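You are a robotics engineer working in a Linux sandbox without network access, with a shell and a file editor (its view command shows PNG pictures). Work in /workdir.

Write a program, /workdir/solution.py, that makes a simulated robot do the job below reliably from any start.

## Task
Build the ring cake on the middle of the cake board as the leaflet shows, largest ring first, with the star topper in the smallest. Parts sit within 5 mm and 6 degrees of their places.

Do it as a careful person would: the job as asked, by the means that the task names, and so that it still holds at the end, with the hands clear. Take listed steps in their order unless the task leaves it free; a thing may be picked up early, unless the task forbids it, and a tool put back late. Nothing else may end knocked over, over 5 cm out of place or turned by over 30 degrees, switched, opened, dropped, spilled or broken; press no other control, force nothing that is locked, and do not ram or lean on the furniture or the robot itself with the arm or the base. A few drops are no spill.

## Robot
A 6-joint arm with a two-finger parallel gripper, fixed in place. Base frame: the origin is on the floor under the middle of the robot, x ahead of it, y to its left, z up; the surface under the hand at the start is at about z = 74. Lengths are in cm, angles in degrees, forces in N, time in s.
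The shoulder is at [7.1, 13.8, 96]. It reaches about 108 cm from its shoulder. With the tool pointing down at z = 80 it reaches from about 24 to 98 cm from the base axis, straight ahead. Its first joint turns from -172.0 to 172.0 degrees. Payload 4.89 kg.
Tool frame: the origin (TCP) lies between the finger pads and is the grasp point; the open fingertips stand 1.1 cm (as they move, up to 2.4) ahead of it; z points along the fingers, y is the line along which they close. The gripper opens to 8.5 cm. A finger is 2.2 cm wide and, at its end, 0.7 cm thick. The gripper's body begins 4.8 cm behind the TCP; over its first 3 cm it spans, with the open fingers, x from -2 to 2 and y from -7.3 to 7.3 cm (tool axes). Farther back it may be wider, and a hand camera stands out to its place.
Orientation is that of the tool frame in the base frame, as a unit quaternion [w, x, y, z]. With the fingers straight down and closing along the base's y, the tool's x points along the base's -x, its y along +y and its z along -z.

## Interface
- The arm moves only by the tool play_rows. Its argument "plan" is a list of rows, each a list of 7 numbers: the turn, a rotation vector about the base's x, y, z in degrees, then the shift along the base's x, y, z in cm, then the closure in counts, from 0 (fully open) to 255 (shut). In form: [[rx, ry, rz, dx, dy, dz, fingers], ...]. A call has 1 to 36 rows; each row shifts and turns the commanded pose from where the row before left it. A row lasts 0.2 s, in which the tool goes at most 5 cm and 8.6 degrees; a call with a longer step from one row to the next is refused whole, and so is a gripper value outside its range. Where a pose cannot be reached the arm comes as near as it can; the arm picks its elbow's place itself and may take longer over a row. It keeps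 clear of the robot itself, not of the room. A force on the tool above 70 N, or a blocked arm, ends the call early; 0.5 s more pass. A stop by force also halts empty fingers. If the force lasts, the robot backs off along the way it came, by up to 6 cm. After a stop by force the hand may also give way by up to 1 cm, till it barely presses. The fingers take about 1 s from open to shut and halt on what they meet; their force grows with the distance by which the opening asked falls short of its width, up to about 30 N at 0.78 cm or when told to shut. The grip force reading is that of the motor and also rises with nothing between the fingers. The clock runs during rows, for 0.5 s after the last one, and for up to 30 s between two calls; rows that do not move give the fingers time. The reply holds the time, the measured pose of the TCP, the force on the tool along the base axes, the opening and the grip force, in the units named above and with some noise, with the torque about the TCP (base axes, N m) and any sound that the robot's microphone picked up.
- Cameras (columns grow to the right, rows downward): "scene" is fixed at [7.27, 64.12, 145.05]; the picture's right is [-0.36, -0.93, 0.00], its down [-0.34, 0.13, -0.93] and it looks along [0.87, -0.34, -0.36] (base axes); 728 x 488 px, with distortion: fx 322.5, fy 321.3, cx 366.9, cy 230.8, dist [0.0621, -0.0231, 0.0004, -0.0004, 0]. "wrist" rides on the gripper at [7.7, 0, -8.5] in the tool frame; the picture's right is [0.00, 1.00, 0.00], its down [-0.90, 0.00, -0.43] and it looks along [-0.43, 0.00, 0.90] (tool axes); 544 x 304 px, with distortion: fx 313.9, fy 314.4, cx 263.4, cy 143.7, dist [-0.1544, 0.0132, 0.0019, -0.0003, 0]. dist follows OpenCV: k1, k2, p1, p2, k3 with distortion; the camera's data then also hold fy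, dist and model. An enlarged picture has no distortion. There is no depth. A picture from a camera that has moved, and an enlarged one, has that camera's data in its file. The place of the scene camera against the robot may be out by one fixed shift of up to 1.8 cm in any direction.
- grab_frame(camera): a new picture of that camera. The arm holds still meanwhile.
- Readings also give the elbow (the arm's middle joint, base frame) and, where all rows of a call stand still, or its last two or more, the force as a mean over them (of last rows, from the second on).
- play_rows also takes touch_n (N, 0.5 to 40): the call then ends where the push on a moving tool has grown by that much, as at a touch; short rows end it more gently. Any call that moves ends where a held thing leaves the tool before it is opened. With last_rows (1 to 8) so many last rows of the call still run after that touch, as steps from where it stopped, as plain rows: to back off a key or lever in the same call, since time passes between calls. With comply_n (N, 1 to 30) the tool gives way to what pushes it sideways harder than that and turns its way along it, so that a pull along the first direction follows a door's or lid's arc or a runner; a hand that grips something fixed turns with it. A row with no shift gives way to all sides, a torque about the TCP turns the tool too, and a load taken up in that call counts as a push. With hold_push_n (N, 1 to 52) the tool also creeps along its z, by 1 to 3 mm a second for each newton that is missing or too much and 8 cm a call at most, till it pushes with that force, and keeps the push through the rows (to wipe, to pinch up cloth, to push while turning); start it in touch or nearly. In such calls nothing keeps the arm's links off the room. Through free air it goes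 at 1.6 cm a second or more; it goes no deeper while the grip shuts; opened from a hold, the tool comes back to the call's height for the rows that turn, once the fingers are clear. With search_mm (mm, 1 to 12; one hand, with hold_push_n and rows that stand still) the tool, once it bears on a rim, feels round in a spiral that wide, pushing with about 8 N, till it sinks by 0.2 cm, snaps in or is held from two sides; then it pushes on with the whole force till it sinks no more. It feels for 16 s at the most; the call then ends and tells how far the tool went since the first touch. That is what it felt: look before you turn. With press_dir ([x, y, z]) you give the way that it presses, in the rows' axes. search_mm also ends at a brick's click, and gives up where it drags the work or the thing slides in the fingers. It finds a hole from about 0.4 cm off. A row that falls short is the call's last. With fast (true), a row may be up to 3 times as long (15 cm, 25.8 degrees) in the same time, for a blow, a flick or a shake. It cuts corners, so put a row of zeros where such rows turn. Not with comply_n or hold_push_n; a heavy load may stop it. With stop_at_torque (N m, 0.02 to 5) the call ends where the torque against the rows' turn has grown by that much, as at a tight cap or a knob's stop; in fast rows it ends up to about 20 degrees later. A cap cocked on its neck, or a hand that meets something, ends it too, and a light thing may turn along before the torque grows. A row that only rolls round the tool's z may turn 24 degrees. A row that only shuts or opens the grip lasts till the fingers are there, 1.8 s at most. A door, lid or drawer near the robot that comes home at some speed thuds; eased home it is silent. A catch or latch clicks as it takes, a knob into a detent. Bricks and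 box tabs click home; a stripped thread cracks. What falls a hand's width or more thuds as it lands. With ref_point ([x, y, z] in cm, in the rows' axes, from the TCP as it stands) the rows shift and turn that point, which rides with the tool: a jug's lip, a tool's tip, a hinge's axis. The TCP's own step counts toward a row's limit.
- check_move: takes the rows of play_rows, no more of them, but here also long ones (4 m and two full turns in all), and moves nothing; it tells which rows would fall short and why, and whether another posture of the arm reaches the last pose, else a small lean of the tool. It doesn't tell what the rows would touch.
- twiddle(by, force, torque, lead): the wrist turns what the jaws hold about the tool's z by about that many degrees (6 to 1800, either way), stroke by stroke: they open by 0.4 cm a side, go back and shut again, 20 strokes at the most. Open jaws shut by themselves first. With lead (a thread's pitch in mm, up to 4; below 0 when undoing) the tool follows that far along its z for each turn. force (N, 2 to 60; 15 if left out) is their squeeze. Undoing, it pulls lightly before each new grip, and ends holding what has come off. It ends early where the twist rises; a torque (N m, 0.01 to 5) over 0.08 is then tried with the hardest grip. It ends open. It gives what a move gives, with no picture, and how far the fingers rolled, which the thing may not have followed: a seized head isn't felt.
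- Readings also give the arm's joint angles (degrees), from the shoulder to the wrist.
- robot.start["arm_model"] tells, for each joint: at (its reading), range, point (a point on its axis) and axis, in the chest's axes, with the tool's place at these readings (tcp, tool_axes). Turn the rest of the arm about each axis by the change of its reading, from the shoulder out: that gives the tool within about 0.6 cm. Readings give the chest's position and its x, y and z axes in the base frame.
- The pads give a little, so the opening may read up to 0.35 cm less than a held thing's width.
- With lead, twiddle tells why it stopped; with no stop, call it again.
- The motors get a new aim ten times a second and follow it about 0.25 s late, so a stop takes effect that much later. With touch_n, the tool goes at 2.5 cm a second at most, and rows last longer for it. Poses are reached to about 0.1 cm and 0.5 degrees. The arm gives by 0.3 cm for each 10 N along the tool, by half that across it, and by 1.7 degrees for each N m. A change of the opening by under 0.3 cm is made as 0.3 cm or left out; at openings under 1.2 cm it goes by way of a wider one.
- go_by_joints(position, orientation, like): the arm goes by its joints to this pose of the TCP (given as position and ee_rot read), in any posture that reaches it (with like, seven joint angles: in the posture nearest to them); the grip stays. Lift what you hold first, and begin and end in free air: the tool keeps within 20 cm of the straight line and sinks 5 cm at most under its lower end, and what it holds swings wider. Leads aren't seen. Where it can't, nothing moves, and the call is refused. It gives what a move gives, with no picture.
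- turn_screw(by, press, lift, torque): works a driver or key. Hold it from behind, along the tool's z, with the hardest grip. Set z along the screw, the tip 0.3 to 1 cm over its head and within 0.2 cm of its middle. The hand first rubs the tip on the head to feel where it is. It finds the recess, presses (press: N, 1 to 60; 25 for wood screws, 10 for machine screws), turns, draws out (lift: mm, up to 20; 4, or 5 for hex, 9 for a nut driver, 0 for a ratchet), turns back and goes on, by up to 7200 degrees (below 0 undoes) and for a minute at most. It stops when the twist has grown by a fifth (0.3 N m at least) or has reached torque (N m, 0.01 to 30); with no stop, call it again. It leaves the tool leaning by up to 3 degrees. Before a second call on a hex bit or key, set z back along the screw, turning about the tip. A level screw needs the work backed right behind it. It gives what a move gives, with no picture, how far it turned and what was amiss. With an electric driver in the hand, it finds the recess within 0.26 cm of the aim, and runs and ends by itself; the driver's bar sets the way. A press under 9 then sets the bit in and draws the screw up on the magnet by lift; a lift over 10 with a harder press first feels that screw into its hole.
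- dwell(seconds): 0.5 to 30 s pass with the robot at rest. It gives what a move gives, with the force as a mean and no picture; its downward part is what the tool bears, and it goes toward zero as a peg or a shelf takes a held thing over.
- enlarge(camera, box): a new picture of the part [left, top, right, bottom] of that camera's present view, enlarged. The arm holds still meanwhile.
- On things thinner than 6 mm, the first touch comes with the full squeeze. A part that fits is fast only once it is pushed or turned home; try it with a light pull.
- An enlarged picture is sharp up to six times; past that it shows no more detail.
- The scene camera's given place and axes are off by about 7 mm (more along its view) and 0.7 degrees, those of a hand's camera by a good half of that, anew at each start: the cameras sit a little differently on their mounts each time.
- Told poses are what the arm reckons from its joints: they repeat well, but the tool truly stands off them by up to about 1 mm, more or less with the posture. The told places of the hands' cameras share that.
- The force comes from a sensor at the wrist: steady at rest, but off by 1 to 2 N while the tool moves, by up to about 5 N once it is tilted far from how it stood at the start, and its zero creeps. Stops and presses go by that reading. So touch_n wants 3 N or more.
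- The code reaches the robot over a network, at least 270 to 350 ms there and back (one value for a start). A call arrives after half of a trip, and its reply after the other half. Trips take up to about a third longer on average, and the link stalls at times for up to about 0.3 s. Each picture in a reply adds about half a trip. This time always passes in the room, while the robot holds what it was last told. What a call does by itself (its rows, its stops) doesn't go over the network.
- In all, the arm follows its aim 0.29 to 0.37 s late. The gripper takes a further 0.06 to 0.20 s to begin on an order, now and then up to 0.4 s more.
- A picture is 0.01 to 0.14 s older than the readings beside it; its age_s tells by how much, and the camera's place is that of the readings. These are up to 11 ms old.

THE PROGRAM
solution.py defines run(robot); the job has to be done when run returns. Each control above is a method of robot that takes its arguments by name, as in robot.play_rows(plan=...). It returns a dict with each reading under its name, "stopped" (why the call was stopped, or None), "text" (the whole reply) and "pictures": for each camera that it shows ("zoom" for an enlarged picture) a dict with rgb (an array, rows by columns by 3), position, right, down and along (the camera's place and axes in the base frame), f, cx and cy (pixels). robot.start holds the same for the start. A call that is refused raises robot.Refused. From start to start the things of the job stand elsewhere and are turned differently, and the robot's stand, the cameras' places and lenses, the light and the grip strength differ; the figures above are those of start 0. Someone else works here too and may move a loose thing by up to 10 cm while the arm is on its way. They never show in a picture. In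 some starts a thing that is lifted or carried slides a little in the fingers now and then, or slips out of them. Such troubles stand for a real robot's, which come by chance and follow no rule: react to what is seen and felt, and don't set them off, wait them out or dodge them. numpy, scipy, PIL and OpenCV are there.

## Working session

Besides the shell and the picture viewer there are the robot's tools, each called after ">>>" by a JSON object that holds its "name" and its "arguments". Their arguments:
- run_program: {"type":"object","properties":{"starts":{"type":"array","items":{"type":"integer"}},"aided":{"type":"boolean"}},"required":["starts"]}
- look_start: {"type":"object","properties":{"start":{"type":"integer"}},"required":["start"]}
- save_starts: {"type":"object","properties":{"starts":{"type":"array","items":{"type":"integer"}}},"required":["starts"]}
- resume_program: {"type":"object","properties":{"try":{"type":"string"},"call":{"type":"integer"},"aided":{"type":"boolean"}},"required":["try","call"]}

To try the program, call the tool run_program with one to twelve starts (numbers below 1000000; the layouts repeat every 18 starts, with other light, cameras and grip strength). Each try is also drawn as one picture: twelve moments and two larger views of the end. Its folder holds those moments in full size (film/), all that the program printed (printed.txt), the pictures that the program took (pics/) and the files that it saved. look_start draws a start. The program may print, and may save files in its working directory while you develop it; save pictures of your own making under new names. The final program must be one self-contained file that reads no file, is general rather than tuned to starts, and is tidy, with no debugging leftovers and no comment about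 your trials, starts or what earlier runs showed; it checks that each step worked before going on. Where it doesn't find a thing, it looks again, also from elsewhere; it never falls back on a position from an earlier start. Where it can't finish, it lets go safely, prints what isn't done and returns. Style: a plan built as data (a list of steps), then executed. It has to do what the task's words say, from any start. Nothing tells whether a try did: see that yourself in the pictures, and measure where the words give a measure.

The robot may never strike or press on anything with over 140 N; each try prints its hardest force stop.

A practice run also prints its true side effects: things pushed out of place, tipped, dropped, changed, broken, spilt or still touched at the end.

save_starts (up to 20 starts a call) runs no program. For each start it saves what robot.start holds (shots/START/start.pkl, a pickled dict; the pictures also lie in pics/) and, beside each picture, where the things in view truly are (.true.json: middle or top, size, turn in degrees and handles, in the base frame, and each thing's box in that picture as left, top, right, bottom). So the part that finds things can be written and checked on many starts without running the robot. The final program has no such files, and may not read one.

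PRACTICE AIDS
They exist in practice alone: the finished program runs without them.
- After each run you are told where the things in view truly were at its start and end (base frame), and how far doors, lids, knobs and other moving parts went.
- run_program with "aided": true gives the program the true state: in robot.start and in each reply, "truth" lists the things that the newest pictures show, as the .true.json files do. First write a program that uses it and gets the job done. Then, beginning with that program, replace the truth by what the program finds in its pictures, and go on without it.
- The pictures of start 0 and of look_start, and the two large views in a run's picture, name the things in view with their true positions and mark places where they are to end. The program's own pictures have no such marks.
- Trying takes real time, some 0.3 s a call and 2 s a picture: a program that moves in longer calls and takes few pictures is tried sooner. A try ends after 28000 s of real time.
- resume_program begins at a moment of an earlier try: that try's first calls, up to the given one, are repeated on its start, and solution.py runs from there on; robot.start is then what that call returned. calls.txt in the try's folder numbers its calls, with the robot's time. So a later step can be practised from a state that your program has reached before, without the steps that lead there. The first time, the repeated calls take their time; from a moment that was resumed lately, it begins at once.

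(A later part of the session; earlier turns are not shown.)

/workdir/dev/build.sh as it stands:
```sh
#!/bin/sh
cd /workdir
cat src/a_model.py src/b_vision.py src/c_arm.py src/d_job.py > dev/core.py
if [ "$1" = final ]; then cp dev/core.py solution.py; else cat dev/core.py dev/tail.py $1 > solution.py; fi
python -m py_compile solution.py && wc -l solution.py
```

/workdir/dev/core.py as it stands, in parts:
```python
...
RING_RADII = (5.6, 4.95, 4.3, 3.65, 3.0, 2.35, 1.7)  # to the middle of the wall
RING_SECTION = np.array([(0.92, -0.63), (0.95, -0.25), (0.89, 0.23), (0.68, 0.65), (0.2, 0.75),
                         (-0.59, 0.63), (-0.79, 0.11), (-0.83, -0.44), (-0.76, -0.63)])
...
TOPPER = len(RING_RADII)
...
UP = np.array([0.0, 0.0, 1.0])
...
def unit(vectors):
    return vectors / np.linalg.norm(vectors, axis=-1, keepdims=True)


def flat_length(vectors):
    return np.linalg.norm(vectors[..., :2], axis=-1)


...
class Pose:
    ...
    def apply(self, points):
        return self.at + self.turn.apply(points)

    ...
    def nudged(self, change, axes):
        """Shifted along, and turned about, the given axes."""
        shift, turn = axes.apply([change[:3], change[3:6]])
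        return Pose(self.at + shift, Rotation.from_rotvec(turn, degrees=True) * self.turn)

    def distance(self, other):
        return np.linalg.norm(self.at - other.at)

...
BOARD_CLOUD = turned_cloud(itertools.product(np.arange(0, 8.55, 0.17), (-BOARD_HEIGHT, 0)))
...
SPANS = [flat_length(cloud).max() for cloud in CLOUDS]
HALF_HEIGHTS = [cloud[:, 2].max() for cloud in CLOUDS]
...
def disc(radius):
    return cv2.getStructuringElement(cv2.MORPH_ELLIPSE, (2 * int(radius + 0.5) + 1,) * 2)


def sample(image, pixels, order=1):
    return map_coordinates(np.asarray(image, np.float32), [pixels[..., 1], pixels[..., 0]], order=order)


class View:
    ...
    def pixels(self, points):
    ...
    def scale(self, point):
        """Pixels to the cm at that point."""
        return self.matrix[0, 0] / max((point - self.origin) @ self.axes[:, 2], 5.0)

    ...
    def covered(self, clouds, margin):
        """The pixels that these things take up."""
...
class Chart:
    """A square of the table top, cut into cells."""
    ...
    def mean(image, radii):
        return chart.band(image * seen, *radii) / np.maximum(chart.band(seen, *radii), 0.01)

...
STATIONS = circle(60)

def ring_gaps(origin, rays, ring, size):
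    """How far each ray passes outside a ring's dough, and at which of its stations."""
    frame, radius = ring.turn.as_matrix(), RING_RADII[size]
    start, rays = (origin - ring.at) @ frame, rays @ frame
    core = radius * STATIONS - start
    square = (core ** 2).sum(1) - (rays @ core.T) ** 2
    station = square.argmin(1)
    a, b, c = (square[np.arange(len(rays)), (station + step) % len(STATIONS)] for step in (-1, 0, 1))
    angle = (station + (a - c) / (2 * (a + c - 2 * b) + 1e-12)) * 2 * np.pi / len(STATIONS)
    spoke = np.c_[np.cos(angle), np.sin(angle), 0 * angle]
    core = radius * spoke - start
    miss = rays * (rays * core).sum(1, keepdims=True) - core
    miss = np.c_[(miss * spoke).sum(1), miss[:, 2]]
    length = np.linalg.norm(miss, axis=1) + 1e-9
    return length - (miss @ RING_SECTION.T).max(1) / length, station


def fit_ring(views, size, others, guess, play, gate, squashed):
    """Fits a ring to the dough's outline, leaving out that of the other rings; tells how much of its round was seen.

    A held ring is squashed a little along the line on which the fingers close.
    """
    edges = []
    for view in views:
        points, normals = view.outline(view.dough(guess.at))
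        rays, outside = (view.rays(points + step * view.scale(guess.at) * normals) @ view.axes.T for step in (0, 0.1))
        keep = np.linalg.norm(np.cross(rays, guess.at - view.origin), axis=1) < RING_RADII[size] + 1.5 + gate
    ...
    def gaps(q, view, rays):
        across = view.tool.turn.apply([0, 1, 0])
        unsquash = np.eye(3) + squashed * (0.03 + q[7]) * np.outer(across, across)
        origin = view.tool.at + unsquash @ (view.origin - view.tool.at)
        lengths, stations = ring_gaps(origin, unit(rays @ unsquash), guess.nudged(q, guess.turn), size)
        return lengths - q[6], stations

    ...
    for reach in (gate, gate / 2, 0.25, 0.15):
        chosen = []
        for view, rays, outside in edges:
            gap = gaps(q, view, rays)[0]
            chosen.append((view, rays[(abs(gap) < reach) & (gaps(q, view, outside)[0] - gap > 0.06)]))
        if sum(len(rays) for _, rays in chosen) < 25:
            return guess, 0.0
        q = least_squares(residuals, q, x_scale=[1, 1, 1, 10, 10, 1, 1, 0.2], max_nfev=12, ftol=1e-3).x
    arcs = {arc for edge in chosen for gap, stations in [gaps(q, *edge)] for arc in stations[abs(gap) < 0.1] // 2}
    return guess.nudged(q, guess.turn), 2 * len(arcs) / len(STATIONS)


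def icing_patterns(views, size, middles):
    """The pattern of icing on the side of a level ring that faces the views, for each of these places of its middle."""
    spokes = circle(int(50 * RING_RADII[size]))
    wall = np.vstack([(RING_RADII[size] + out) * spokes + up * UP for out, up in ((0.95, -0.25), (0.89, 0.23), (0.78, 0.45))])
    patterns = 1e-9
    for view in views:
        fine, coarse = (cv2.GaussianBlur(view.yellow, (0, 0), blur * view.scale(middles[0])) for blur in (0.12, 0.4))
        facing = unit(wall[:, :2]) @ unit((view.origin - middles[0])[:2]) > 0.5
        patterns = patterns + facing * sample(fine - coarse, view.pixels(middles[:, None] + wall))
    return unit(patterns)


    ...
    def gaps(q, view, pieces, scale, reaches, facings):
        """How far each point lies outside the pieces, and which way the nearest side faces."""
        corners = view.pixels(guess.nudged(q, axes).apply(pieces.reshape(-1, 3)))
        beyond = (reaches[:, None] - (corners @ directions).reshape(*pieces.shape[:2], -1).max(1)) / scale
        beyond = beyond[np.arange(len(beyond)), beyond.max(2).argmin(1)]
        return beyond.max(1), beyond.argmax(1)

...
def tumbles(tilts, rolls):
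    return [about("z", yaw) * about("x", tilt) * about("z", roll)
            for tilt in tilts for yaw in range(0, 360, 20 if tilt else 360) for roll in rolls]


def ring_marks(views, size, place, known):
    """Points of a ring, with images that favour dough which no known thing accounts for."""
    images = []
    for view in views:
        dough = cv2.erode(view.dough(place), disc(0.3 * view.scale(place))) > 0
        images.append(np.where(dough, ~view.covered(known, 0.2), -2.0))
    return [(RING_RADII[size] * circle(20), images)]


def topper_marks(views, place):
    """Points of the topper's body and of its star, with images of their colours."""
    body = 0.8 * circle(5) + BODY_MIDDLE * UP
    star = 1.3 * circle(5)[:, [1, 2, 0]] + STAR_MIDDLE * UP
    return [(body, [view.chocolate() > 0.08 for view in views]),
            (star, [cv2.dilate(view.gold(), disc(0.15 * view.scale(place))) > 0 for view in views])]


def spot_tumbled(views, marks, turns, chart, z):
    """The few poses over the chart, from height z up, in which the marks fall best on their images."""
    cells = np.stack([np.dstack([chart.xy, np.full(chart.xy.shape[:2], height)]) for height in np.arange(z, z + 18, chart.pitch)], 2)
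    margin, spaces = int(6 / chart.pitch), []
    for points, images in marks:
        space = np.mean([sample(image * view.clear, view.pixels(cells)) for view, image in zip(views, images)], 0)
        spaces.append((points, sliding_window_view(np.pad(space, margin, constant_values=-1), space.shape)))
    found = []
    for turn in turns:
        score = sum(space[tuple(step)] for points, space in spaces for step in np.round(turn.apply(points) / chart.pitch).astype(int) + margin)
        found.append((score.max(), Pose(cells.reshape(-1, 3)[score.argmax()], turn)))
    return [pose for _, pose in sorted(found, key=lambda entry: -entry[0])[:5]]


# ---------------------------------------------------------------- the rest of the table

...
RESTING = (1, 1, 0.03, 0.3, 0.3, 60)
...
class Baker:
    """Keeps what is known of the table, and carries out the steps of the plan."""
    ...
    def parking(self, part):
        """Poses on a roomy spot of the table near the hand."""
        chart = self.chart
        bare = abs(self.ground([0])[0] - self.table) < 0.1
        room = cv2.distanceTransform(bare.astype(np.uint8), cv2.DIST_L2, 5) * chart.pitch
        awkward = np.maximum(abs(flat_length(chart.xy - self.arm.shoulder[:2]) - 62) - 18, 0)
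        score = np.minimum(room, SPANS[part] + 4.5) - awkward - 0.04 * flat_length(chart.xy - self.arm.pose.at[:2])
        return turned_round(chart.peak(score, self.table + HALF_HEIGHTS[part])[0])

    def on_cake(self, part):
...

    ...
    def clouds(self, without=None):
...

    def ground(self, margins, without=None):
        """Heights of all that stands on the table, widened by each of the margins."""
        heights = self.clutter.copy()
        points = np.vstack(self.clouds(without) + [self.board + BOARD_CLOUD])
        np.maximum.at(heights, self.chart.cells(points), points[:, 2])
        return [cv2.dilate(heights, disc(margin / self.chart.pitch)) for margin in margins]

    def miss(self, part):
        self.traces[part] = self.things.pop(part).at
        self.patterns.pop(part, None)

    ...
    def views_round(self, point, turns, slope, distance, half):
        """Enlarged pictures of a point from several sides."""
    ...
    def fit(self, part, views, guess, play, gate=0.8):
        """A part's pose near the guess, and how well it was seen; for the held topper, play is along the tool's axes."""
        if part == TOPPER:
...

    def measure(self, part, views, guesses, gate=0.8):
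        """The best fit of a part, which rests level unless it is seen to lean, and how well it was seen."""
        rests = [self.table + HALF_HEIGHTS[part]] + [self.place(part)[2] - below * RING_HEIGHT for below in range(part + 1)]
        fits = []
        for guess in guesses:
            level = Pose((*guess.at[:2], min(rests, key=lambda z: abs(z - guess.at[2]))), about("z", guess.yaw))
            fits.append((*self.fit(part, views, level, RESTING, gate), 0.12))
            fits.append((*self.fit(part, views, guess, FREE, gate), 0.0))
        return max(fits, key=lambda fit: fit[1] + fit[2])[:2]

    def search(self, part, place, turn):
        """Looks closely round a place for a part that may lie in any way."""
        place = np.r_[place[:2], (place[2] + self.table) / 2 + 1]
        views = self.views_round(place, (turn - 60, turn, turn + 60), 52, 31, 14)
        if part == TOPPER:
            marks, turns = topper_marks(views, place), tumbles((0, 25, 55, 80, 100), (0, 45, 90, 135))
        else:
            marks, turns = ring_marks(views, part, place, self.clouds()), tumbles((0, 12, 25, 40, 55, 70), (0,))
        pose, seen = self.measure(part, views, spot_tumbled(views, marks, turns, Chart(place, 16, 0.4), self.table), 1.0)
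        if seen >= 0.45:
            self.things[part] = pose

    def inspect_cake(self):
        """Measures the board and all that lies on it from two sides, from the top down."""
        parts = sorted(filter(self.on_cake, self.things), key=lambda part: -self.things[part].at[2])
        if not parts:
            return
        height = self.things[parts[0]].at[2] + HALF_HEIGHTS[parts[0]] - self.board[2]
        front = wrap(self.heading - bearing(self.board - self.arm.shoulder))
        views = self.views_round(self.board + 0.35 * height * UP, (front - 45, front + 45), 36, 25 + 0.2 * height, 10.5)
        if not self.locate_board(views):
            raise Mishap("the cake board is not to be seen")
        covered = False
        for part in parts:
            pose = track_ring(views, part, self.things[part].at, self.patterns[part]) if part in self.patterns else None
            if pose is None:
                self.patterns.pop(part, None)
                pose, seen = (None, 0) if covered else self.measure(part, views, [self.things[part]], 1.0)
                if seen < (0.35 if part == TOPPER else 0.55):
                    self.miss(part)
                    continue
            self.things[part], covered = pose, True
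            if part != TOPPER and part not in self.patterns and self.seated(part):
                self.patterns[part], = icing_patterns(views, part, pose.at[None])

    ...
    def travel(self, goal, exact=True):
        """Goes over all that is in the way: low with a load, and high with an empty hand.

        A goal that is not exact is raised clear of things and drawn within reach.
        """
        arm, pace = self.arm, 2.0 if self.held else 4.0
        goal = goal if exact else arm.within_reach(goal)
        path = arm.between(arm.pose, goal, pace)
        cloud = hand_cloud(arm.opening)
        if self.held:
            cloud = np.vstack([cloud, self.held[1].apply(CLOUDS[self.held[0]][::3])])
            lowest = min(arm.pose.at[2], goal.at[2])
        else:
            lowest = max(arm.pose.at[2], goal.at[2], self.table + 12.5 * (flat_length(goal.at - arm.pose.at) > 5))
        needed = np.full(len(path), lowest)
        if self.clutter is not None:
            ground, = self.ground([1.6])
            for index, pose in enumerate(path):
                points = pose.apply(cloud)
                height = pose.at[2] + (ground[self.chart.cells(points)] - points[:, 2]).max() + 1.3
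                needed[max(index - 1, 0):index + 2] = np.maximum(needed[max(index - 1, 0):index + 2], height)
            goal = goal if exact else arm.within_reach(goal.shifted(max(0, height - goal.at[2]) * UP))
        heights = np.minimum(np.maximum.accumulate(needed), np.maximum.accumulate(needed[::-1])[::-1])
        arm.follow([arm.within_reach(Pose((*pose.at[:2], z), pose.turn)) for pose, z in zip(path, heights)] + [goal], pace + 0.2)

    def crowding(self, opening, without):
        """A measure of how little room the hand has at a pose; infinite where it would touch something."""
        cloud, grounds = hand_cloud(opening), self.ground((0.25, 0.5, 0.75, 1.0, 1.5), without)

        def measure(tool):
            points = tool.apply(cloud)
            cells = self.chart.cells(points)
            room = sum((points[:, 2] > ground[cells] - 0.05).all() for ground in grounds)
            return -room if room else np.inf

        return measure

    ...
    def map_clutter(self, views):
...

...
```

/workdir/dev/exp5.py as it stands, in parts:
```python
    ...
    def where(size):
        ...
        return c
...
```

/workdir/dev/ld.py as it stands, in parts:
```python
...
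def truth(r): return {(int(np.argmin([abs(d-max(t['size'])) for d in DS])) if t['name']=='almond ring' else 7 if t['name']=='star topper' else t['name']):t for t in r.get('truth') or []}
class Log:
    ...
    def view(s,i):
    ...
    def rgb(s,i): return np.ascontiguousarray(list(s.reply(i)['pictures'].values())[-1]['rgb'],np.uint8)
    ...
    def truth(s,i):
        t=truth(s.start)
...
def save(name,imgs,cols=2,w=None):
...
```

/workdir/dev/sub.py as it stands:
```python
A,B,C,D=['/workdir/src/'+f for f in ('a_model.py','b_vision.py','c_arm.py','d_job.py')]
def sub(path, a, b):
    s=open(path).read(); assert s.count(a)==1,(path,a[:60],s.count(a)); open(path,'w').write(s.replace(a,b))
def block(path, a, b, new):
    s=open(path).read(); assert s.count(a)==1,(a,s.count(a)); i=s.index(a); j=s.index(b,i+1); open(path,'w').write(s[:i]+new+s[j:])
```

```bash
cd /workdir/dev; python - <<'E'
from sub import *
block(B,'    arcs = {arc for edge in chosen','def icing_patterns','''    closeness = np.zeros((len(views), 2, len(STATIONS) // 2))
    for best, edge in zip(closeness, chosen):
        gap, stations, outer = gaps(q, *edge)
        np.maximum.at(best, (outer, stations // 2), np.exp(-(gap / 0.08) ** 2))
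    return guess.nudged(q, guess.turn), closeness.mean()


''')
sub(B,'''    """How far each ray passes outside a ring's dough, and at which of its stations."""''','''    """How far each ray passes outside a ring's dough, at which of its stations, and whether on its outer side."""''')
sub(B,'''.max(1) / length, station''','''.max(1) / length, station, (np.cross(rays, np.cross(UP, spoke)) * miss3).sum(1).__gt__(0).astype(int)''')
sub(B,'''    miss = rays * (rays * core).sum(1, keepdims=True) - core
''','''    miss3 = miss = rays * (rays * core).sum(1, keepdims=True) - core
''')
sub(B,'''        lengths, stations = ring_gaps(origin, unit(rays @ unsquash), guess.nudged(q, guess.turn), size)
        return lengths - q[6], stations''','''        lengths, stations, sides = ring_gaps(origin, unit(rays @ unsquash), guess.nudged(q, guess.turn), size)
        return lengths - q[6], stations, sides''')
block(B,'def spot_tumbled','# ---------------------------------------------------------------- the rest','''def spot_tumbled(views, marks, turns, chart, floor, ceiling):
    """Some different poses over the chart, between those heights, in which the marks fall best on their images."""
    cells = np.stack([np.dstack([chart.xy, np.full(chart.xy.shape[:2], z)]) for z in np.arange(floor, ceiling.max(), chart.pitch)], 2)
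    margin, spaces = int(6 / chart.pitch), []
    for points, images in marks:
        space = np.mean([sample(image * view.clear, view.pixels(cells)) for view, image in zip(views, images)], 0)
        spaces.append((points, sliding_window_view(np.pad(space, margin, constant_values=-1), space.shape)))
    found, too_high = [], 100 * (cells[..., 2] > ceiling[..., None])
    for turn in turns:
        steps = [(space, step) for points, space in spaces for step in np.round(turn.apply(points) / chart.pitch).astype(int) + margin]
        score = sum(space[tuple(step)] for space, step in steps) - too_high
        found.append((score.max(), Pose(cells.reshape(-1, 3)[score.argmax()], turn)))
    poses = []
    for _, pose in sorted(found, key=lambda entry: -entry[0]):
        if sum(pose.distance(other) < 2 for other in poses) < 3:
            poses.append(pose)
    return poses[:9]


''')
block(D,'    def search(self','    def inspect_cake','''    def search(self, part, place, turn):
        """Looks closely round a place for a part that may lie in any way."""
        place = np.r_[place[:2], (place[2] + self.table) / 2 + 1]
        views = self.views_round(place, (turn - 60, turn, turn + 60), 52, 31, 14)
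        if part == TOPPER:
            marks, turns = topper_marks(views, place), tumbles((0, 25, 55, 80, 100), (0, 45, 90, 135))
        else:
            marks, turns = ring_marks(views, part, place, self.clouds()), tumbles((0, 12, 25, 40, 55, 70), (0,))
        chart = Chart(place, 16, 0.4)
        cells = self.chart.cells(chart.xy)
        support = self.ground([SPANS[part]], floor=np.full_like(self.clutter, self.table))[0][cells]
        ceiling = np.where(abs(self.clutter[cells] - self.table) < 12 + (support - self.table), support + max(SPANS[part], HALF_HEIGHTS[part]) + 1.5, 0)
        pose, seen = self.measure(part, views, spot_tumbled(views, marks, turns, chart, self.table, ceiling), 1.0)
        self.dbg = pose, seen
        if seen >= 0.45:
            self.things[part] = pose

''')
sub(D,'''    def ground(self, margins, without=None):''','''    def ground(self, margins, without=None, floor=None):''')
sub(D,'heights = self.clutter.copy()','heights = (self.clutter if floor is None else floor).copy()')
E
cd ..; dev/build.sh dev/slip.py; cd dev; cat > b1.py <<'E'
from ld import *
import re,time,core
def mk(L,c,sv):
    b=Baker.__new__(Baker); T=L.truth(c+10); tb=np.array([t for k,t in T.items() if 'board' in str(k)][0]['centre'])
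    off=np.r_[(L.board-np.array([t for k,t in L.truth(40).items() if 'board' in str(k)][0]['centre']))[:2],L.board[2]-75.2]
    b.board=np.r_[tb[:2],75.2]+off; b.held=None; b.chart=Chart(b.board,56); b.patterns={}
    b.things={k:Pose(np.array(t['centre'])+off+0.05*UP) for k,t in T.items() if isinstance(k,int) and k<7 and t['tilt']<2 and (t['centre'][2]<75 or flat_length(np.array(t['centre'])-tb)<0.4)}
    return b,T,off
def events(run,topper=False):
    L=Log(run); sv=None; seen=set()
    for l in L.lines:
        if '> survey' in l: sv=int(l.split()[0])
        m=re.search(r'> search \[(\d)',l)
        if m and (int(m.group(1))==7)==topper:
            c=int(l.split()[0]); k=int(m.group(1)); z=[q for q in L.zooms if q>c][:3]
            b,T,off=mk(L,c,sv); key=(k,tuple(T[k]['centre']))
            if len(z)<3 or (key in seen and (key,2) in seen): continue
            seen.add((key,2) if key in seen else key)
            b.things.pop(k,None); b.map_clutter([L.view(i) for i in [q for q in L.frames if q>sv][:6]])
            yield L,c,k,[L.view(i) for i in z],b,T[k],off,z
if __name__=='__main__':
  for run in sys.argv[1:]:
    for L,c,k,V,b,t,off,z in events(run):
        b.views_round=lambda *a: V
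        fits=[]; f=b.fit
        def g(*a): r=f(*a); fits.append(r); return r
        b.fit=g; t0=time.time()
        v=V[1]; place=v.origin+31*v.axes[:,2]; b.search(k,np.r_[place[:2],76],0)
        tc=np.array(t['centre'])+off+.05*UP; p,s=b.dbg
        err=lambda p: (np.linalg.norm(p.at-tc),abs(p.tilt-t['tilt']))
        good=[s for p,s in fits if err(p)[0]<.3 and err(p)[1]<5]; bad=[s for p,s in fits if err(p)[0]>.6 or err(p)[1]>12]
        print(run[4:],c,'r%d d%.0f t%d'%(k,flat_length(tc-b.board),t['tilt']),'err %.2f %.0f s%.2f'%(*err(p),s),'good %.2f bad %.2f'%(max(good,default=0),max(bad,default=0)),'%.0fs'%(time.time()-t0),flush=True)
E
(python b1.py 022_start{19,20,21} > /tmp/a.txt 2>&1 & python b1.py 022_start{22,26,28} 018_start{0,11} > /tmp/b.txt 2>&1; wait); cat /tmp/a.txt /tmp/b.txt
```

```text
1400 solution.py
start19 159 r1 d11 t14 err 0.07 1 s0.77 good 0.77 bad 0.28 2s
start19 283 r1 d7 t19 err 0.17 0 s0.63 good 0.63 bad 0.25 2s
start19 353 r1 d10 t15 err 0.18 0 s0.73 good 0.73 bad 0.29 3s
start19 421 r1 d13 t6 err 0.18 0 s0.83 good 0.83 bad 0.44 3s
start20 419 r4 d6 t60 err 0.17 1 s0.29 good 0.29 bad 0.15 2s
start20 429 r0 d0 t0 err 0.04 0 s0.26 good 0.26 bad 0.19 3s
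start20 497 r0 d0 t0 err 0.02 0 s0.33 good 0.34 bad 0.18 2s
start20 661 r2 d9 t29 err 0.15 1 s0.64 good 0.64 bad 0.20 3s
start20 783 r0 d0 t0 err 0.02 0 s0.95 good 0.97 bad 0.27 3s
start21 44 r3 d20 t0 err 0.07 0 s0.79 good 0.81 bad 0.27 3s
start21 136 r0 d11 t7 err 0.18 1 s0.68 good 0.68 bad 0.32 3s
start21 207 r5 d30 t0 err 0.10 0 s0.64 good 0.66 bad 0.16 2s
start21 217 r3 d20 t0 err 0.06 0 s0.82 good 0.83 bad 0.24 3s
start21 227 r0 d11 t7 err 0.11 1 s0.64 good 0.64 bad 0.33 3s
start21 305 r6 d23 t0 err 0.11 0 s0.54 good 0.54 bad 0.00 1s
start21 372 r0 d11 t7 err 0.16 1 s0.65 good 0.65 bad 0.33 3s
start21 511 r0 d12 t7 err 0.17 1 s0.66 good 0.66 bad 0.33 3s
start22 297 r5 d6 t65 err 7.97 65 s0.13 good 0.00 bad 0.13 2s
start22 339 r5 d6 t65 err 7.16 65 s0.13 good 0.00 bad 0.17 2s
start26 206 r1 d9 t17 err 0.20 1 s0.64 good 0.64 bad 0.22 3s
start26 275 r1 d9 t17 err 0.14 0 s0.65 good 0.65 bad 0.27 3s
start26 385 r2 d3 t0 err 0.01 0 s0.52 good 0.52 bad 0.18 2s
start26 395 r0 d0 t0 err 0.27 0 s0.27 good 0.27 bad 0.21 2s
start28 144 r1 d11 t15 err 0.17 1 s0.68 good 0.68 bad 0.28 3s
start28 205 r1 d10 t16 err 0.17 1 s0.67 good 0.67 bad 0.27 3s
start28 392 r4 d6 t65 err 0.26 1 s0.26 good 0.26 bad 0.20 3s
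start28 434 r4 d6 t65 err 0.33 1 s0.29 good 0.00 bad 0.21 3s
start28 476 r5 d32 t0 err 0.09 0 s0.64 good 0.66 bad 0.14 2s
start28 538 r2 d0 t0 err 2.11 0 s0.12 good 0.12 bad 0.16 3s
start28 602 r4 d6 t59 err 0.25 59 s0.17 good 0.00 bad 0.24 3s
start28 612 r3 d5 t53 err 0.29 0 s0.37 good 0.37 bad 0.28 3s
start28 622 r2 d0 t0 err 0.05 0 s0.25 good 0.25 bad 0.21 3s
start28 632 r0 d0 t0 err 1.72 0 s0.12 good 0.00 bad 0.19 3s
start28 710 r4 d6 t59 err 0.14 1 s0.29 good 0.29 bad 0.23 3s
start28 720 r3 d5 t53 err 0.32 1 s0.33 good 0.32 bad 0.22 3s
start28 730 r2 d0 t0 err 0.10 0 s0.26 good 0.30 bad 0.21 3s
start28 740 r0 d0 t0 err 0.09 0 s0.17 good 0.17 bad 0.23 2s
start28 809 r4 d6 t52 err 0.11 1 s0.31 good 0.31 bad 0.20 3s
start28 819 r3 d5 t53 err 8.69 53 s0.15 good 0.00 bad 0.24 3s
start28 829 r2 d0 t0 err 0.07 0 s0.26 good 0.26 bad 0.19 3s
start0 651 r2 d8 t32 err 0.35 4 s0.47 good 0.45 bad 0.25 3s
start0 1775 r4 d6 t62 err 0.12 3 s0.26 good 0.26 bad 0.16 3s
start0 1838 r3 d0 t0 err 0.08 0 s0.30 good 0.31 bad 0.17 3s
start11 282 r2 d1 t27 err 0.17 1 s0.35 good 0.35 bad 0.33 3s
start11 368 r3 d20 t0 err 0.04 0 s0.77 good 0.78 bad 0.26 3s
```

```bash
cd /workdir/dev; python - <<'E'
from ld import *
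imgs=[]
for run,c in (('022_start22',297),('022_start28',392)):
    L=Log(run); z=[q for q in L.zooms if q>c][:3]
    imgs+=[L.rgb(i)[:, 90:454] for i in z]
save('s.png',imgs,3,1400)
E
```

```text
(no output)
```

View /workdir/pics/s.png

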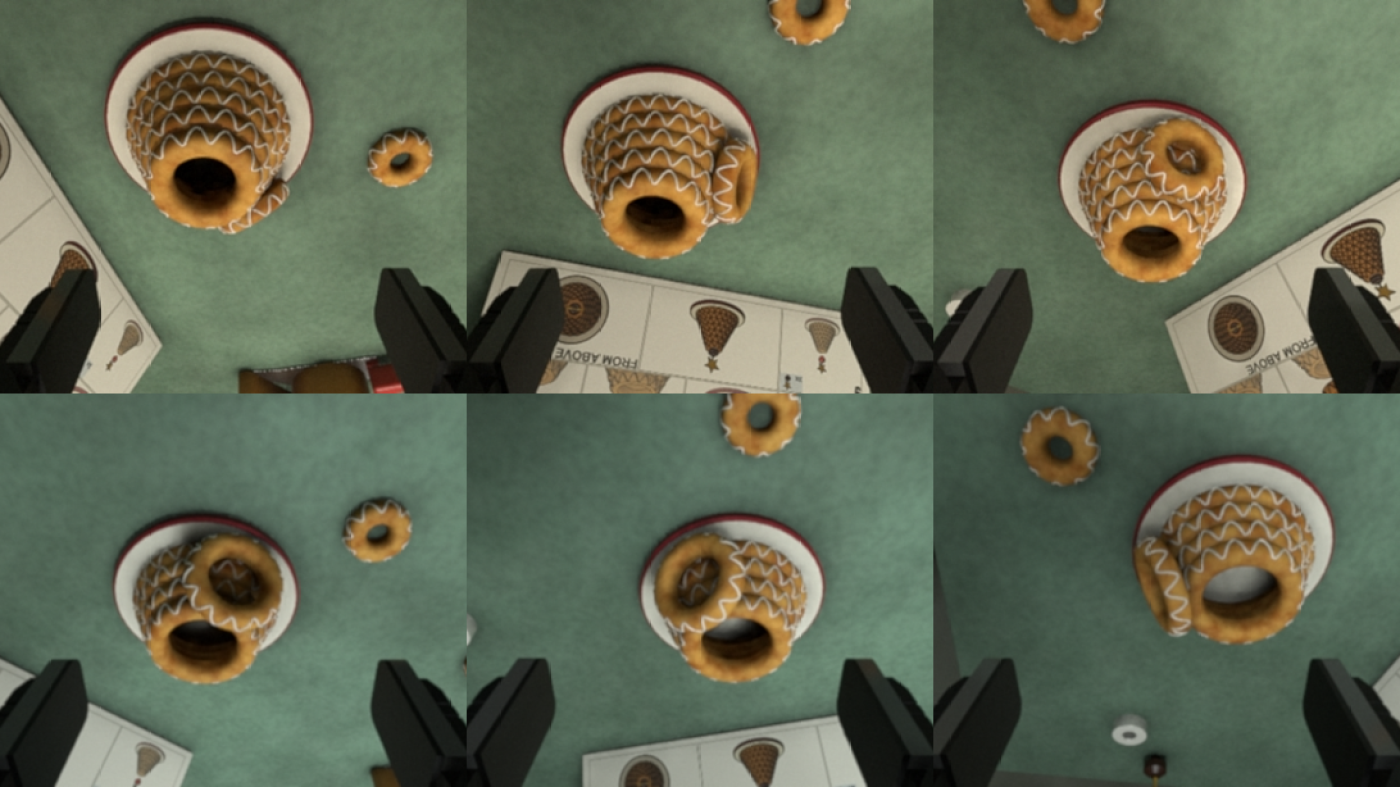

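```bash
cd /workdir/dev; python - <<'E'
from sub import *
block(B,'def ring_gaps','def fit_ring','''def ring_gaps(origin, rays, ring, size):
    """How far each ray passes outside a ring's dough, at which of its stations, and on which side of its wall."""
    frame, radius = ring.turn.as_matrix(), RING_RADII[size]
    start, rays = (origin - ring.at) @ frame, rays @ frame
    core = radius * STATIONS - start
    square = (core ** 2).sum(1) - (rays @ core.T) ** 2
    station = square.argmin(1)
    a, b, c = (square[np.arange(len(rays)), (station + step) % len(STATIONS)] for step in (-1, 0, 1))
    angle = (station + (a - c) / (2 * (a + c - 2 * b) + 1e-12)) * 2 * np.pi / len(STATIONS)
    spoke = np.c_[np.cos(angle), np.sin(angle), 0 * angle]
    core = radius * spoke - start
    miss = rays * (rays * core).sum(1, keepdims=True) - core
    outward, upward = (miss * spoke).sum(1), miss[:, 2]
    side = outward * rays[:, 2] > upward * (rays * spoke).sum(1)
    length = np.hypot(outward, upward) + 1e-9
    return length - (np.c_[outward, upward] @ RING_SECTION.T).max(1) / length, station, side.astype(int)


''')
sub(B,'''        gap, stations, outer = gaps(q, *edge)
        np.maximum.at(best, (outer, stations // 2)''','''        gap, stations, sides = gaps(q, *edge)
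        np.maximum.at(best, (sides, stations // 2)''')
block(B,'def spot_tumbled','# ---------------------------------------------------------------- the rest','''def spot_tumbled(views, marks, turns, chart, ground, reach):
    """Some different poses, on the ground or within reach of it, in which the marks fall best on their images."""
    ceiling = cv2.dilate(ground, disc(reach / chart.pitch)) + reach + 1.5
    levels = np.arange(ground.min(), ceiling.max(), chart.pitch)
    cells = np.stack([np.dstack([chart.xy, np.full(ground.shape, z)]) for z in levels], 2)
    margin, spaces = int(6 / chart.pitch), []
    for points, images in marks:
        space = np.mean([sample(image * view.clear, view.pixels(cells)) for view, image in zip(views, images)], 0)
        space[levels < cv2.erode(ground, disc(1))[..., None]] = -1
        spaces.append((points, sliding_window_view(np.pad(space, margin, constant_values=-1), space.shape)))
    found, afloat = [], 100 * (levels > ceiling[..., None])
    for turn in turns:
        steps = [(space, step) for points, space in spaces for step in np.round(turn.apply(points) / chart.pitch).astype(int) + margin]
        score = sum(space[tuple(step)] for space, step in steps) - afloat
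        found.append((score.max(), Pose(cells.reshape(-1, 3)[score.argmax()], turn)))
    poses = []
    for _, pose in sorted(found, key=lambda entry: -entry[0]):
        if sum(pose.distance(other) < 2 for other in poses) < 3:
            poses.append(pose)
    return poses[:9]


''')
sub(B,'disc(0.3 * view.scale(place))) > 0\n        images.append(np.where(dough, ~view.covered(known, 0.2), -2.0))','disc(0.15 * view.scale(place))) > 0\n        images.append(np.where(dough, ~view.covered(known, 0.2), -1.0))')
block(D,'        chart = Chart(place, 16, 0.4)','        self.dbg','''        chart = Chart(place, 16, 0.4)
        ground = self.ground(0.25, bare=True)[self.chart.cells(chart.xy)]
        guesses = spot_tumbled(views, marks, turns, chart, ground, max(SPANS[part], HALF_HEIGHTS[part]))
        pose, seen = self.measure(part, views, guesses, 1.0)
''')
block(D,'    def ground(self','    def miss','''    def ground(self, margin, without=None, bare=False):
        """Heights of all that stands on the table, widened by the margin; a bare table has only the board and the parts."""
        heights = np.full_like(self.clutter, self.table) if bare else self.clutter.copy()
        points = np.vstack(self.clouds(without) + [self.board + BOARD_CLOUD])
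        np.maximum.at(heights, self.chart.cells(points), points[:, 2])
        return cv2.dilate(heights, disc(margin / self.chart.pitch))

''')
sub(D,'self.ground([0])[0]','self.ground(0)')
sub(D,'ground, = self.ground([1.6])','ground = self.ground(1.6)')
sub(D,'self.ground((0.25, 0.5, 0.75, 1.0, 1.5), without)','[self.ground(margin, without) for margin in (0.25, 0.5, 0.75, 1.0, 1.5)]')
sub(D,'RESTING, gate), 0.12))','RESTING, gate), 1.15))')
sub(D,'FREE, gate), 0.0))','FREE, gate), 1.0))')
sub(D,'fit[1] + fit[2])[:2]','fit[1] * fit[2])[:2]')
E
cd ..; dev/build.sh dev/slip.py; cd dev; sed -i "s/^        print(run\[4:\]/        if t['tilt']>20 or err(p)[0]>.25 or err(p)[1]>3: print(run[4:]/" b1.py
(python b1.py 022_start{19,20,21,22,26} > /tmp/a.txt 2>&1 & python b1.py 022_start28 018_start{0,11,7} > /tmp/b.txt 2>&1; wait); cat /tmp/a.txt /tmp/b.txt
```

```text
1403 solution.py
start20 419 r4 d6 t60 err 0.17 1 s0.29 good 0.29 bad 0.13 2s
start20 429 r0 d0 t0 err 3.29 14 s0.16 good 0.00 bad 0.16 2s
start20 497 r0 d0 t0 err 12.69 53 s0.15 good 0.00 bad 0.15 2s
start20 661 r2 d9 t29 err 0.12 1 s0.63 good 0.63 bad 0.28 2s
start22 297 r5 d6 t65 err 0.31 1 s0.23 good 0.23 bad 0.19 2s
start22 339 r5 d6 t65 err 0.16 2 s0.24 good 0.24 bad 0.15 2s
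start26 395 r0 d0 t0 err 3.55 13 s0.24 good 0.00 bad 0.24 2s
start28 392 r4 d6 t65 err 0.32 2 s0.30 good 0.25 bad 0.20 2s
start28 434 r4 d6 t65 err 0.27 2 s0.27 good 0.27 bad 0.20 2s
start28 538 r2 d0 t0 err 5.62 78 s0.18 good 0.00 bad 0.18 2s
start28 602 r4 d6 t59 err 0.34 1 s0.30 good 0.00 bad 0.25 2s
start28 612 r3 d5 t53 err 0.29 0 s0.37 good 0.37 bad 0.23 2s
start28 632 r0 d0 t0 err 2.53 28 s0.18 good 0.00 bad 0.18 2s
start28 710 r4 d6 t59 err 0.10 2 s0.29 good 0.29 bad 0.23 2s
start28 720 r3 d5 t53 err 0.32 1 s0.35 good 0.32 bad 0.21 2s
start28 740 r0 d0 t0 err 4.35 55 s0.17 good 0.00 bad 0.17 2s
start28 809 r4 d6 t52 err 0.16 1 s0.32 good 0.32 bad 0.24 2s
start28 819 r3 d5 t53 err 0.22 1 s0.31 good 0.31 bad 0.24 2s
start0 651 r2 d8 t32 err 0.08 1 s0.45 good 0.45 bad 0.29 2s
start0 1775 r4 d6 t62 err 0.15 3 s0.27 good 0.27 bad 0.15 2s
start11 282 r2 d1 t27 err 0.18 1 s0.36 good 0.36 bad 0.29 2s
start7 882 r3 d11 t30 err 0.13 2 s0.40 good 0.40 bad 0.34 2s
```

```bash
cd /workdir/dev; python - <<'E'
from sub import *
block(B,'    closeness = np.zeros(','def icing_patterns','''    ring, closeness = guess.nudged(q, guess.turn), np.zeros((len(views), 2, len(STATIONS) // 2))
    for best, edge in zip(closeness, chosen):
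        gap, stations, sides = gaps(q, *edge)
        np.maximum.at(best, (sides, stations // 2), np.exp(-(gap / 0.08) ** 2))
    in_view = sum(sample(view.clear, view.pixels(ring.apply(RING_RADII[size] * STATIONS)), 0).mean() for view in views)
    return ring, closeness.mean() * len(views) / max(in_view, 0.6)


''')
sub(B,'tells how much of its round was seen.','tells what share of its outline was seen.')
E
cd ..; dev/build.sh dev/slip.py; cd dev; cat > b2.py <<'E'
from b1 import *
import collections
R=collections.defaultdict(list)
for run in sys.argv[1:]:
    L=Log(run); part=None; n=0
    for l in L.lines:
        if not l.strip() or not l.split()[0].isdigit(): continue
        c=int(l.split()[0])
        if c>420: break
        m=re.search(r'> take \[(\d)',l)
        if m: part=int(m.group(1)); tk=c
        def setup(c):
            b,T,off=mk(L,c-10,0); return b,T,off
        if '> survey' in l and n<1:
            n+=1; V=[L.view(i) for i in [q for q in L.frames if q>c][:6]]; b,T,off=setup(c+12); th=b.things; b.things={}
            for k in th: p,s=b.measure(k,V,[th[k]]); R['survey',k].append((s,p.tilt,p.distance(th[k])))
        if ' pinch [' in l and part<7:
            for i in [q for q in L.frames if tk<q<c][:2]:
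                b,T,off=setup(i)
                if part in b.things and not b.on_cake(part): p,s=b.fit(part,[L.view(i)],b.things[part],RESTING); R['check',part].append((s,0,p.distance(b.things[part])))
        if 'measure_held' in l and part<7:
            b,T,off=setup(c); b.things.pop(part,None); b.held=1; g=Pose(np.array(T[part]['centre'])+off)
            p,s=b.fit(part,[L.view(c)],g,RESTING); R['held',part].append((s,0,p.distance(g)))
        if 'inspect_cake [] ->' in l:
            z=[q for q in L.zooms if q<=c][-2:]; b,T,off=setup(c); on=[k for k in b.things if b.on_cake(k)]
            if on and z[0]>c-5 and T.get(7,{'centre':[0,0,0]})['centre'][2]<85:
                k=max(on); p,s=b.measure(k,[L.view(i) for i in z],[b.things[k]],1.0); R['top',k].append((s,p.tilt,p.distance(b.things[k])))
for ctx in ('survey','check','held','top'):
    print(ctx,' '.join('%d:%.2f-%.2f t%.0f e%.2f|'%(k,*np.percentile(np.array(v)[:,0],[0,50]),np.max(np.array(v)[:,1]),np.max(np.array(v)[:,2])) for (cx,k),v in sorted(R.items()) if cx==ctx))
E
(python b2.py 020_start{2,4,8,10} > /tmp/a.txt 2>&1 & python b2.py 020_start{12,13,15,17} > /tmp/b.txt 2>&1; wait); cat /tmp/a.txt /tmp/b.txt
```

```text
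1404 solution.py
survey 0:0.51-0.59 t0 e0.11| 1:0.46-0.57 t0 e0.03| 2:0.56-0.59 t0 e0.04| 3:0.53-0.66 t0 e0.15| 4:0.51-0.56 t0 e0.14| 5:0.46-0.54 t7 e0.15| 6:0.37-0.39 t9 e0.24|
check 0:0.90-0.98 t0 e0.08| 1:0.94-0.97 t0 e0.08| 2:0.88-0.94 t0 e0.08| 3:0.93-0.98 t0 e0.09| 4:0.98-1.00 t0 e0.13| 5:0.84-0.90 t0 e0.11| 6:0.81-0.93 t0 e0.09|
held 0:0.87-0.89 t0 e0.09| 1:0.84-0.90 t0 e0.10| 2:0.83-0.84 t0 e0.19| 3:0.73-0.81 t0 e0.11| 4:0.80-0.83 t0 e0.11| 5:0.62-0.72 t0 e0.10| 6:0.76-0.81 t0 e0.08|
top 0:0.79-0.87 t1 e0.12| 1:0.44-0.46 t1 e0.21| 2:0.35-0.35 t1 e0.11| 3:0.26-0.27 t2 e0.19| 4:0.20-0.24 t0 e0.09| 5:0.22-0.25 t37 e0.47| 6:0.23-0.27 t5 e0.21|
survey 0:0.58-0.60 t0 e0.09| 1:0.58-0.59 t0 e0.10| 2:0.65-0.68 t0 e0.09| 3:0.62-0.67 t0 e0.14| 4:0.62-0.68 t0 e0.09| 5:0.52-0.55 t0 e0.11| 6:0.39-0.44 t8 e0.14|
check 0:0.93-0.98 t0 e0.09| 1:0.93-0.96 t0 e0.11| 2:0.90-0.97 t0 e0.09| 3:0.95-0.99 t0 e0.09| 4:0.99-1.02 t0 e0.08| 5:0.82-0.92 t0 e0.10| 6:0.80-0.93 t0 e0.10|
held 0:0.85-0.94 t0 e0.15| 1:0.85-0.87 t0 e0.14| 2:0.83-0.84 t0 e0.08| 3:0.82-0.84 t0 e0.07| 4:0.85-0.87 t0 e0.11| 5:0.73-0.76 t0 e0.11| 6:0.80-0.83 t0 e0.11|
top 0:0.79-0.92 t0 e0.08| 1:0.44-0.45 t1 e0.11| 2:0.37-0.38 t1 e0.09| 3:0.26-0.28 t0 e0.15| 4:0.25-0.25 t2 e0.24| 5:0.20-0.26 t34 e0.39| 6:0.25-0.25 t0 e0.11|
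```

```bash
cd /workdir && wc -l src/*.py && cat src/a_model.py && cat dev/build.sh
```

```text
  169 src/a_model.py
  444 src/b_vision.py
  133 src/c_arm.py
  568 src/d_job.py
 1314 total
"""Builds the ring cake: seven almond rings, largest first, and the star topper in the smallest.

Lengths are in cm, angles in degrees, forces in N, all in the robot's base frame.
"""
import collections
import contextlib
import itertools

import cv2
import numpy as np
from numpy.lib.stride_tricks import sliding_window_view
from scipy.ndimage import map_coordinates
from scipy.optimize import least_squares
from scipy.spatial.transform import Rotation

TABLE_GUESS = 74.0
WHITE_OVER_TABLE = (2.43, 2.01, 2.19)  # red, green and blue of the board against the green table
BOARD_HEIGHT = 1.2
BOARD_RADIUS = 8.21  # of the white top, inside the red rim

RING_HEIGHT = 1.5
RING_RADII = (5.6, 4.95, 4.3, 3.65, 3.0, 2.35, 1.7)  # to the middle of the wall
RING_SECTION = np.array([(0.92, -0.63), (0.95, -0.25), (0.89, 0.23), (0.68, 0.65), (0.2, 0.75),
                         (-0.59, 0.63), (-0.79, 0.11), (-0.83, -0.44), (-0.76, -0.63)])

# For each ring: the radius at which the jaws centre, its most width there, their opening, their squeeze, their most lean.
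RING_GRIPS = ((5.6, 2.0, 3.6, 8, 20), (4.95, 2.0, 3.6, 7, 20), (4.3, 2.05, 3.6, 6, 20), (3.63, 2.05, 3.6, 5, 20),
              (2.93, 2.1, 3.2, 4, 20), (2.15, 2.3, 3.15, 3, 10), (0.0, 5.35, 6.8, 1, 20))

# Parts are numbered from the largest ring up, and their frames lie in their middles.
# The topper's z runs from its peg up through its star, and its x lies in the star's plane.
TOPPER = len(RING_RADII)
TOPPER_HEIGHT = 8.0
PEG_LENGTH = 1.2
BODY_PROFILE = ((1.6, -2.8), (1.6, -1.8), (0.87, -1.2))
BODY_MIDDLE = -2.1
STAR_MIDDLE = 1.7
STAR_RADII = (2.3, 1.05)
STAR_THICKNESS = 0.4

FULL_OPENING = 8.53
UP = np.array([0.0, 0.0, 1.0])
LEVEL = Rotation.identity()
DOWN = Rotation.from_quat([0, 1, 0, 0])


class Mishap(Exception):
    """A step did not work out; a fresh look and another try may mend it."""


# ---------------------------------------------------------------- geometry

def unit(vectors):
    return vectors / np.linalg.norm(vectors, axis=-1, keepdims=True)


def flat_length(vectors):
    return np.linalg.norm(vectors[..., :2], axis=-1)


def wrap(angle):
    return (angle + 180) % 360 - 180


def bearing(vector):
    return np.degrees(np.arctan2(vector[1], vector[0]))


def about(axis, angle):
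    return Rotation.from_euler(axis, angle, degrees=True)


def circle(count):
    angles = np.linspace(0, 2 * np.pi, count, endpoint=False)
    return np.c_[np.cos(angles), np.sin(angles), 0 * angles]


class Pose:
    def __init__(self, at=(0, 0, 0), turn=LEVEL):
        self.at, self.turn = np.array(at, float), turn

    def __mul__(self, other):
        return Pose(self.apply(other.at), self.turn * other.turn)

    def inv(self):
        return Pose(-self.turn.inv().apply(self.at), self.turn.inv())

    def apply(self, points):
        return self.at + self.turn.apply(points)

    def shifted(self, shift):
        return Pose(self.at + shift, self.turn)

    def backed(self, distance):
        return self.shifted(-distance * self.axis)

    def nudged(self, change, axes):
        """Shifted along, and turned about, the given axes."""
        shift, turn = axes.apply([change[:3], change[3:6]])
        return Pose(self.at + shift, Rotation.from_rotvec(turn, degrees=True) * self.turn)

    def distance(self, other):
        return np.linalg.norm(self.at - other.at)

    @property
    def axis(self):
        return self.turn.apply(UP)

    @property
    def tilt(self):
        return np.degrees(np.arccos(min(1.0, abs(self.axis[2]))))

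    @property
    def yaw(self):
        return bearing(self.turn.apply([0, 1, 0])) - 90


def fingertip_reach(opening):
    """How far the fingertips stand ahead of the TCP."""
    return np.sqrt(5.715 ** 2 - (opening / 2 - 0.6) ** 2) - 3.19


def finger_boxes(opening):
    half, tip = opening / 2, fingertip_reach(opening)
    boxes = [(1.15, (0.0, 0.75), (3.9, 0.0)), (1.1, (0.3, 1.4), (4.5, 1.2)),
             (1.8, (0.1, 2.0), (5.6, 4.3)), (1.8, (0.1, 3.8), (7.5, 5.7))]
    return [((-x, x), side * (half + np.array(ys)), tip - np.array(zs)) for x, ys, zs in boxes for side in (-1, 1)]


def box_cloud(box, pitch):
    steps = [np.linspace(low, high, 2 + int(abs(high - low) / pitch)) for low, high in box]
    return np.array(list(itertools.product(*steps)))


def hand_cloud(opening):
    body, camera, wrist = ((-3.8, 3.8), (-7.3, 7.3), (-8, -4.8)), ((4, 10.5), (-4.5, 4.5), (-10, -6.5)), ((-5, 5), (-5, 5), (-29, -9))
    boxes = [(box, 0.6) for box in finger_boxes(opening)] + [(body, 1.3), (camera, 1.3), (wrist, 3.0)]
    return np.vstack([box_cloud(*box) for box in boxes])


def turned_cloud(profile):
    """Points on circles of the given (radius, height)."""
    return np.vstack([radius * circle(4 + int(radius * 35)) + height * UP for radius, height in profile])


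def ring_cloud(radius):
    return turned_cloud(itertools.product(radius + np.linspace(-0.85, 0.95, 10), (-0.75, 0.75)))


def topper_cloud():
    heights, radii = (-3, -2.8, 0, 2.5, 4), (0.7, 1.6, 1.6, 2.3, 0.3)
    return turned_cloud((r, z) for z in np.arange(-4, 4.1, 0.25) for r in np.arange(np.interp(z, heights, radii), 0, -0.4))


def star_pieces():
    """The star and its stem as convex pieces."""
    corners = circle(10)[:, [1, 2, 0]] * np.tile(STAR_RADII, 5)[:, None] + STAR_MIDDLE * UP
    faces = np.array([[0, -0.5, 0], [0, 0.5, 0]]) * STAR_THICKNESS
    points = [np.vstack([corners[[i - 5, i - 1, i, i + 1]] + face for face in faces]) for i in range(0, 10, 2)]
    return np.array(points + [np.vstack([0.16 * circle(4) + height * UP for height in (BODY_PROFILE[-1][1], STAR_MIDDLE)])])


BOARD_CLOUD = turned_cloud(itertools.product(np.arange(0, 8.55, 0.17), (-BOARD_HEIGHT, 0)))
CLOUDS = [ring_cloud(radius) for radius in RING_RADII] + [topper_cloud()]
SPANS = [flat_length(cloud).max() for cloud in CLOUDS]
HALF_HEIGHTS = [cloud[:, 2].max() for cloud in CLOUDS]
BODY_PIECES = np.array([np.vstack([radius * circle(32) + height * UP for radius, height in BODY_PROFILE])])
STAR_PIECES = star_pieces()

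#!/bin/sh
cd /workdir
cat src/a_model.py src/b_vision.py src/c_arm.py src/d_job.py > dev/core.py
if [ "$1" = final ]; then cp dev/core.py solution.py; else cat dev/core.py dev/tail.py $1 > solution.py; fi
python -m py_compile solution.py && wc -l solution.py
```

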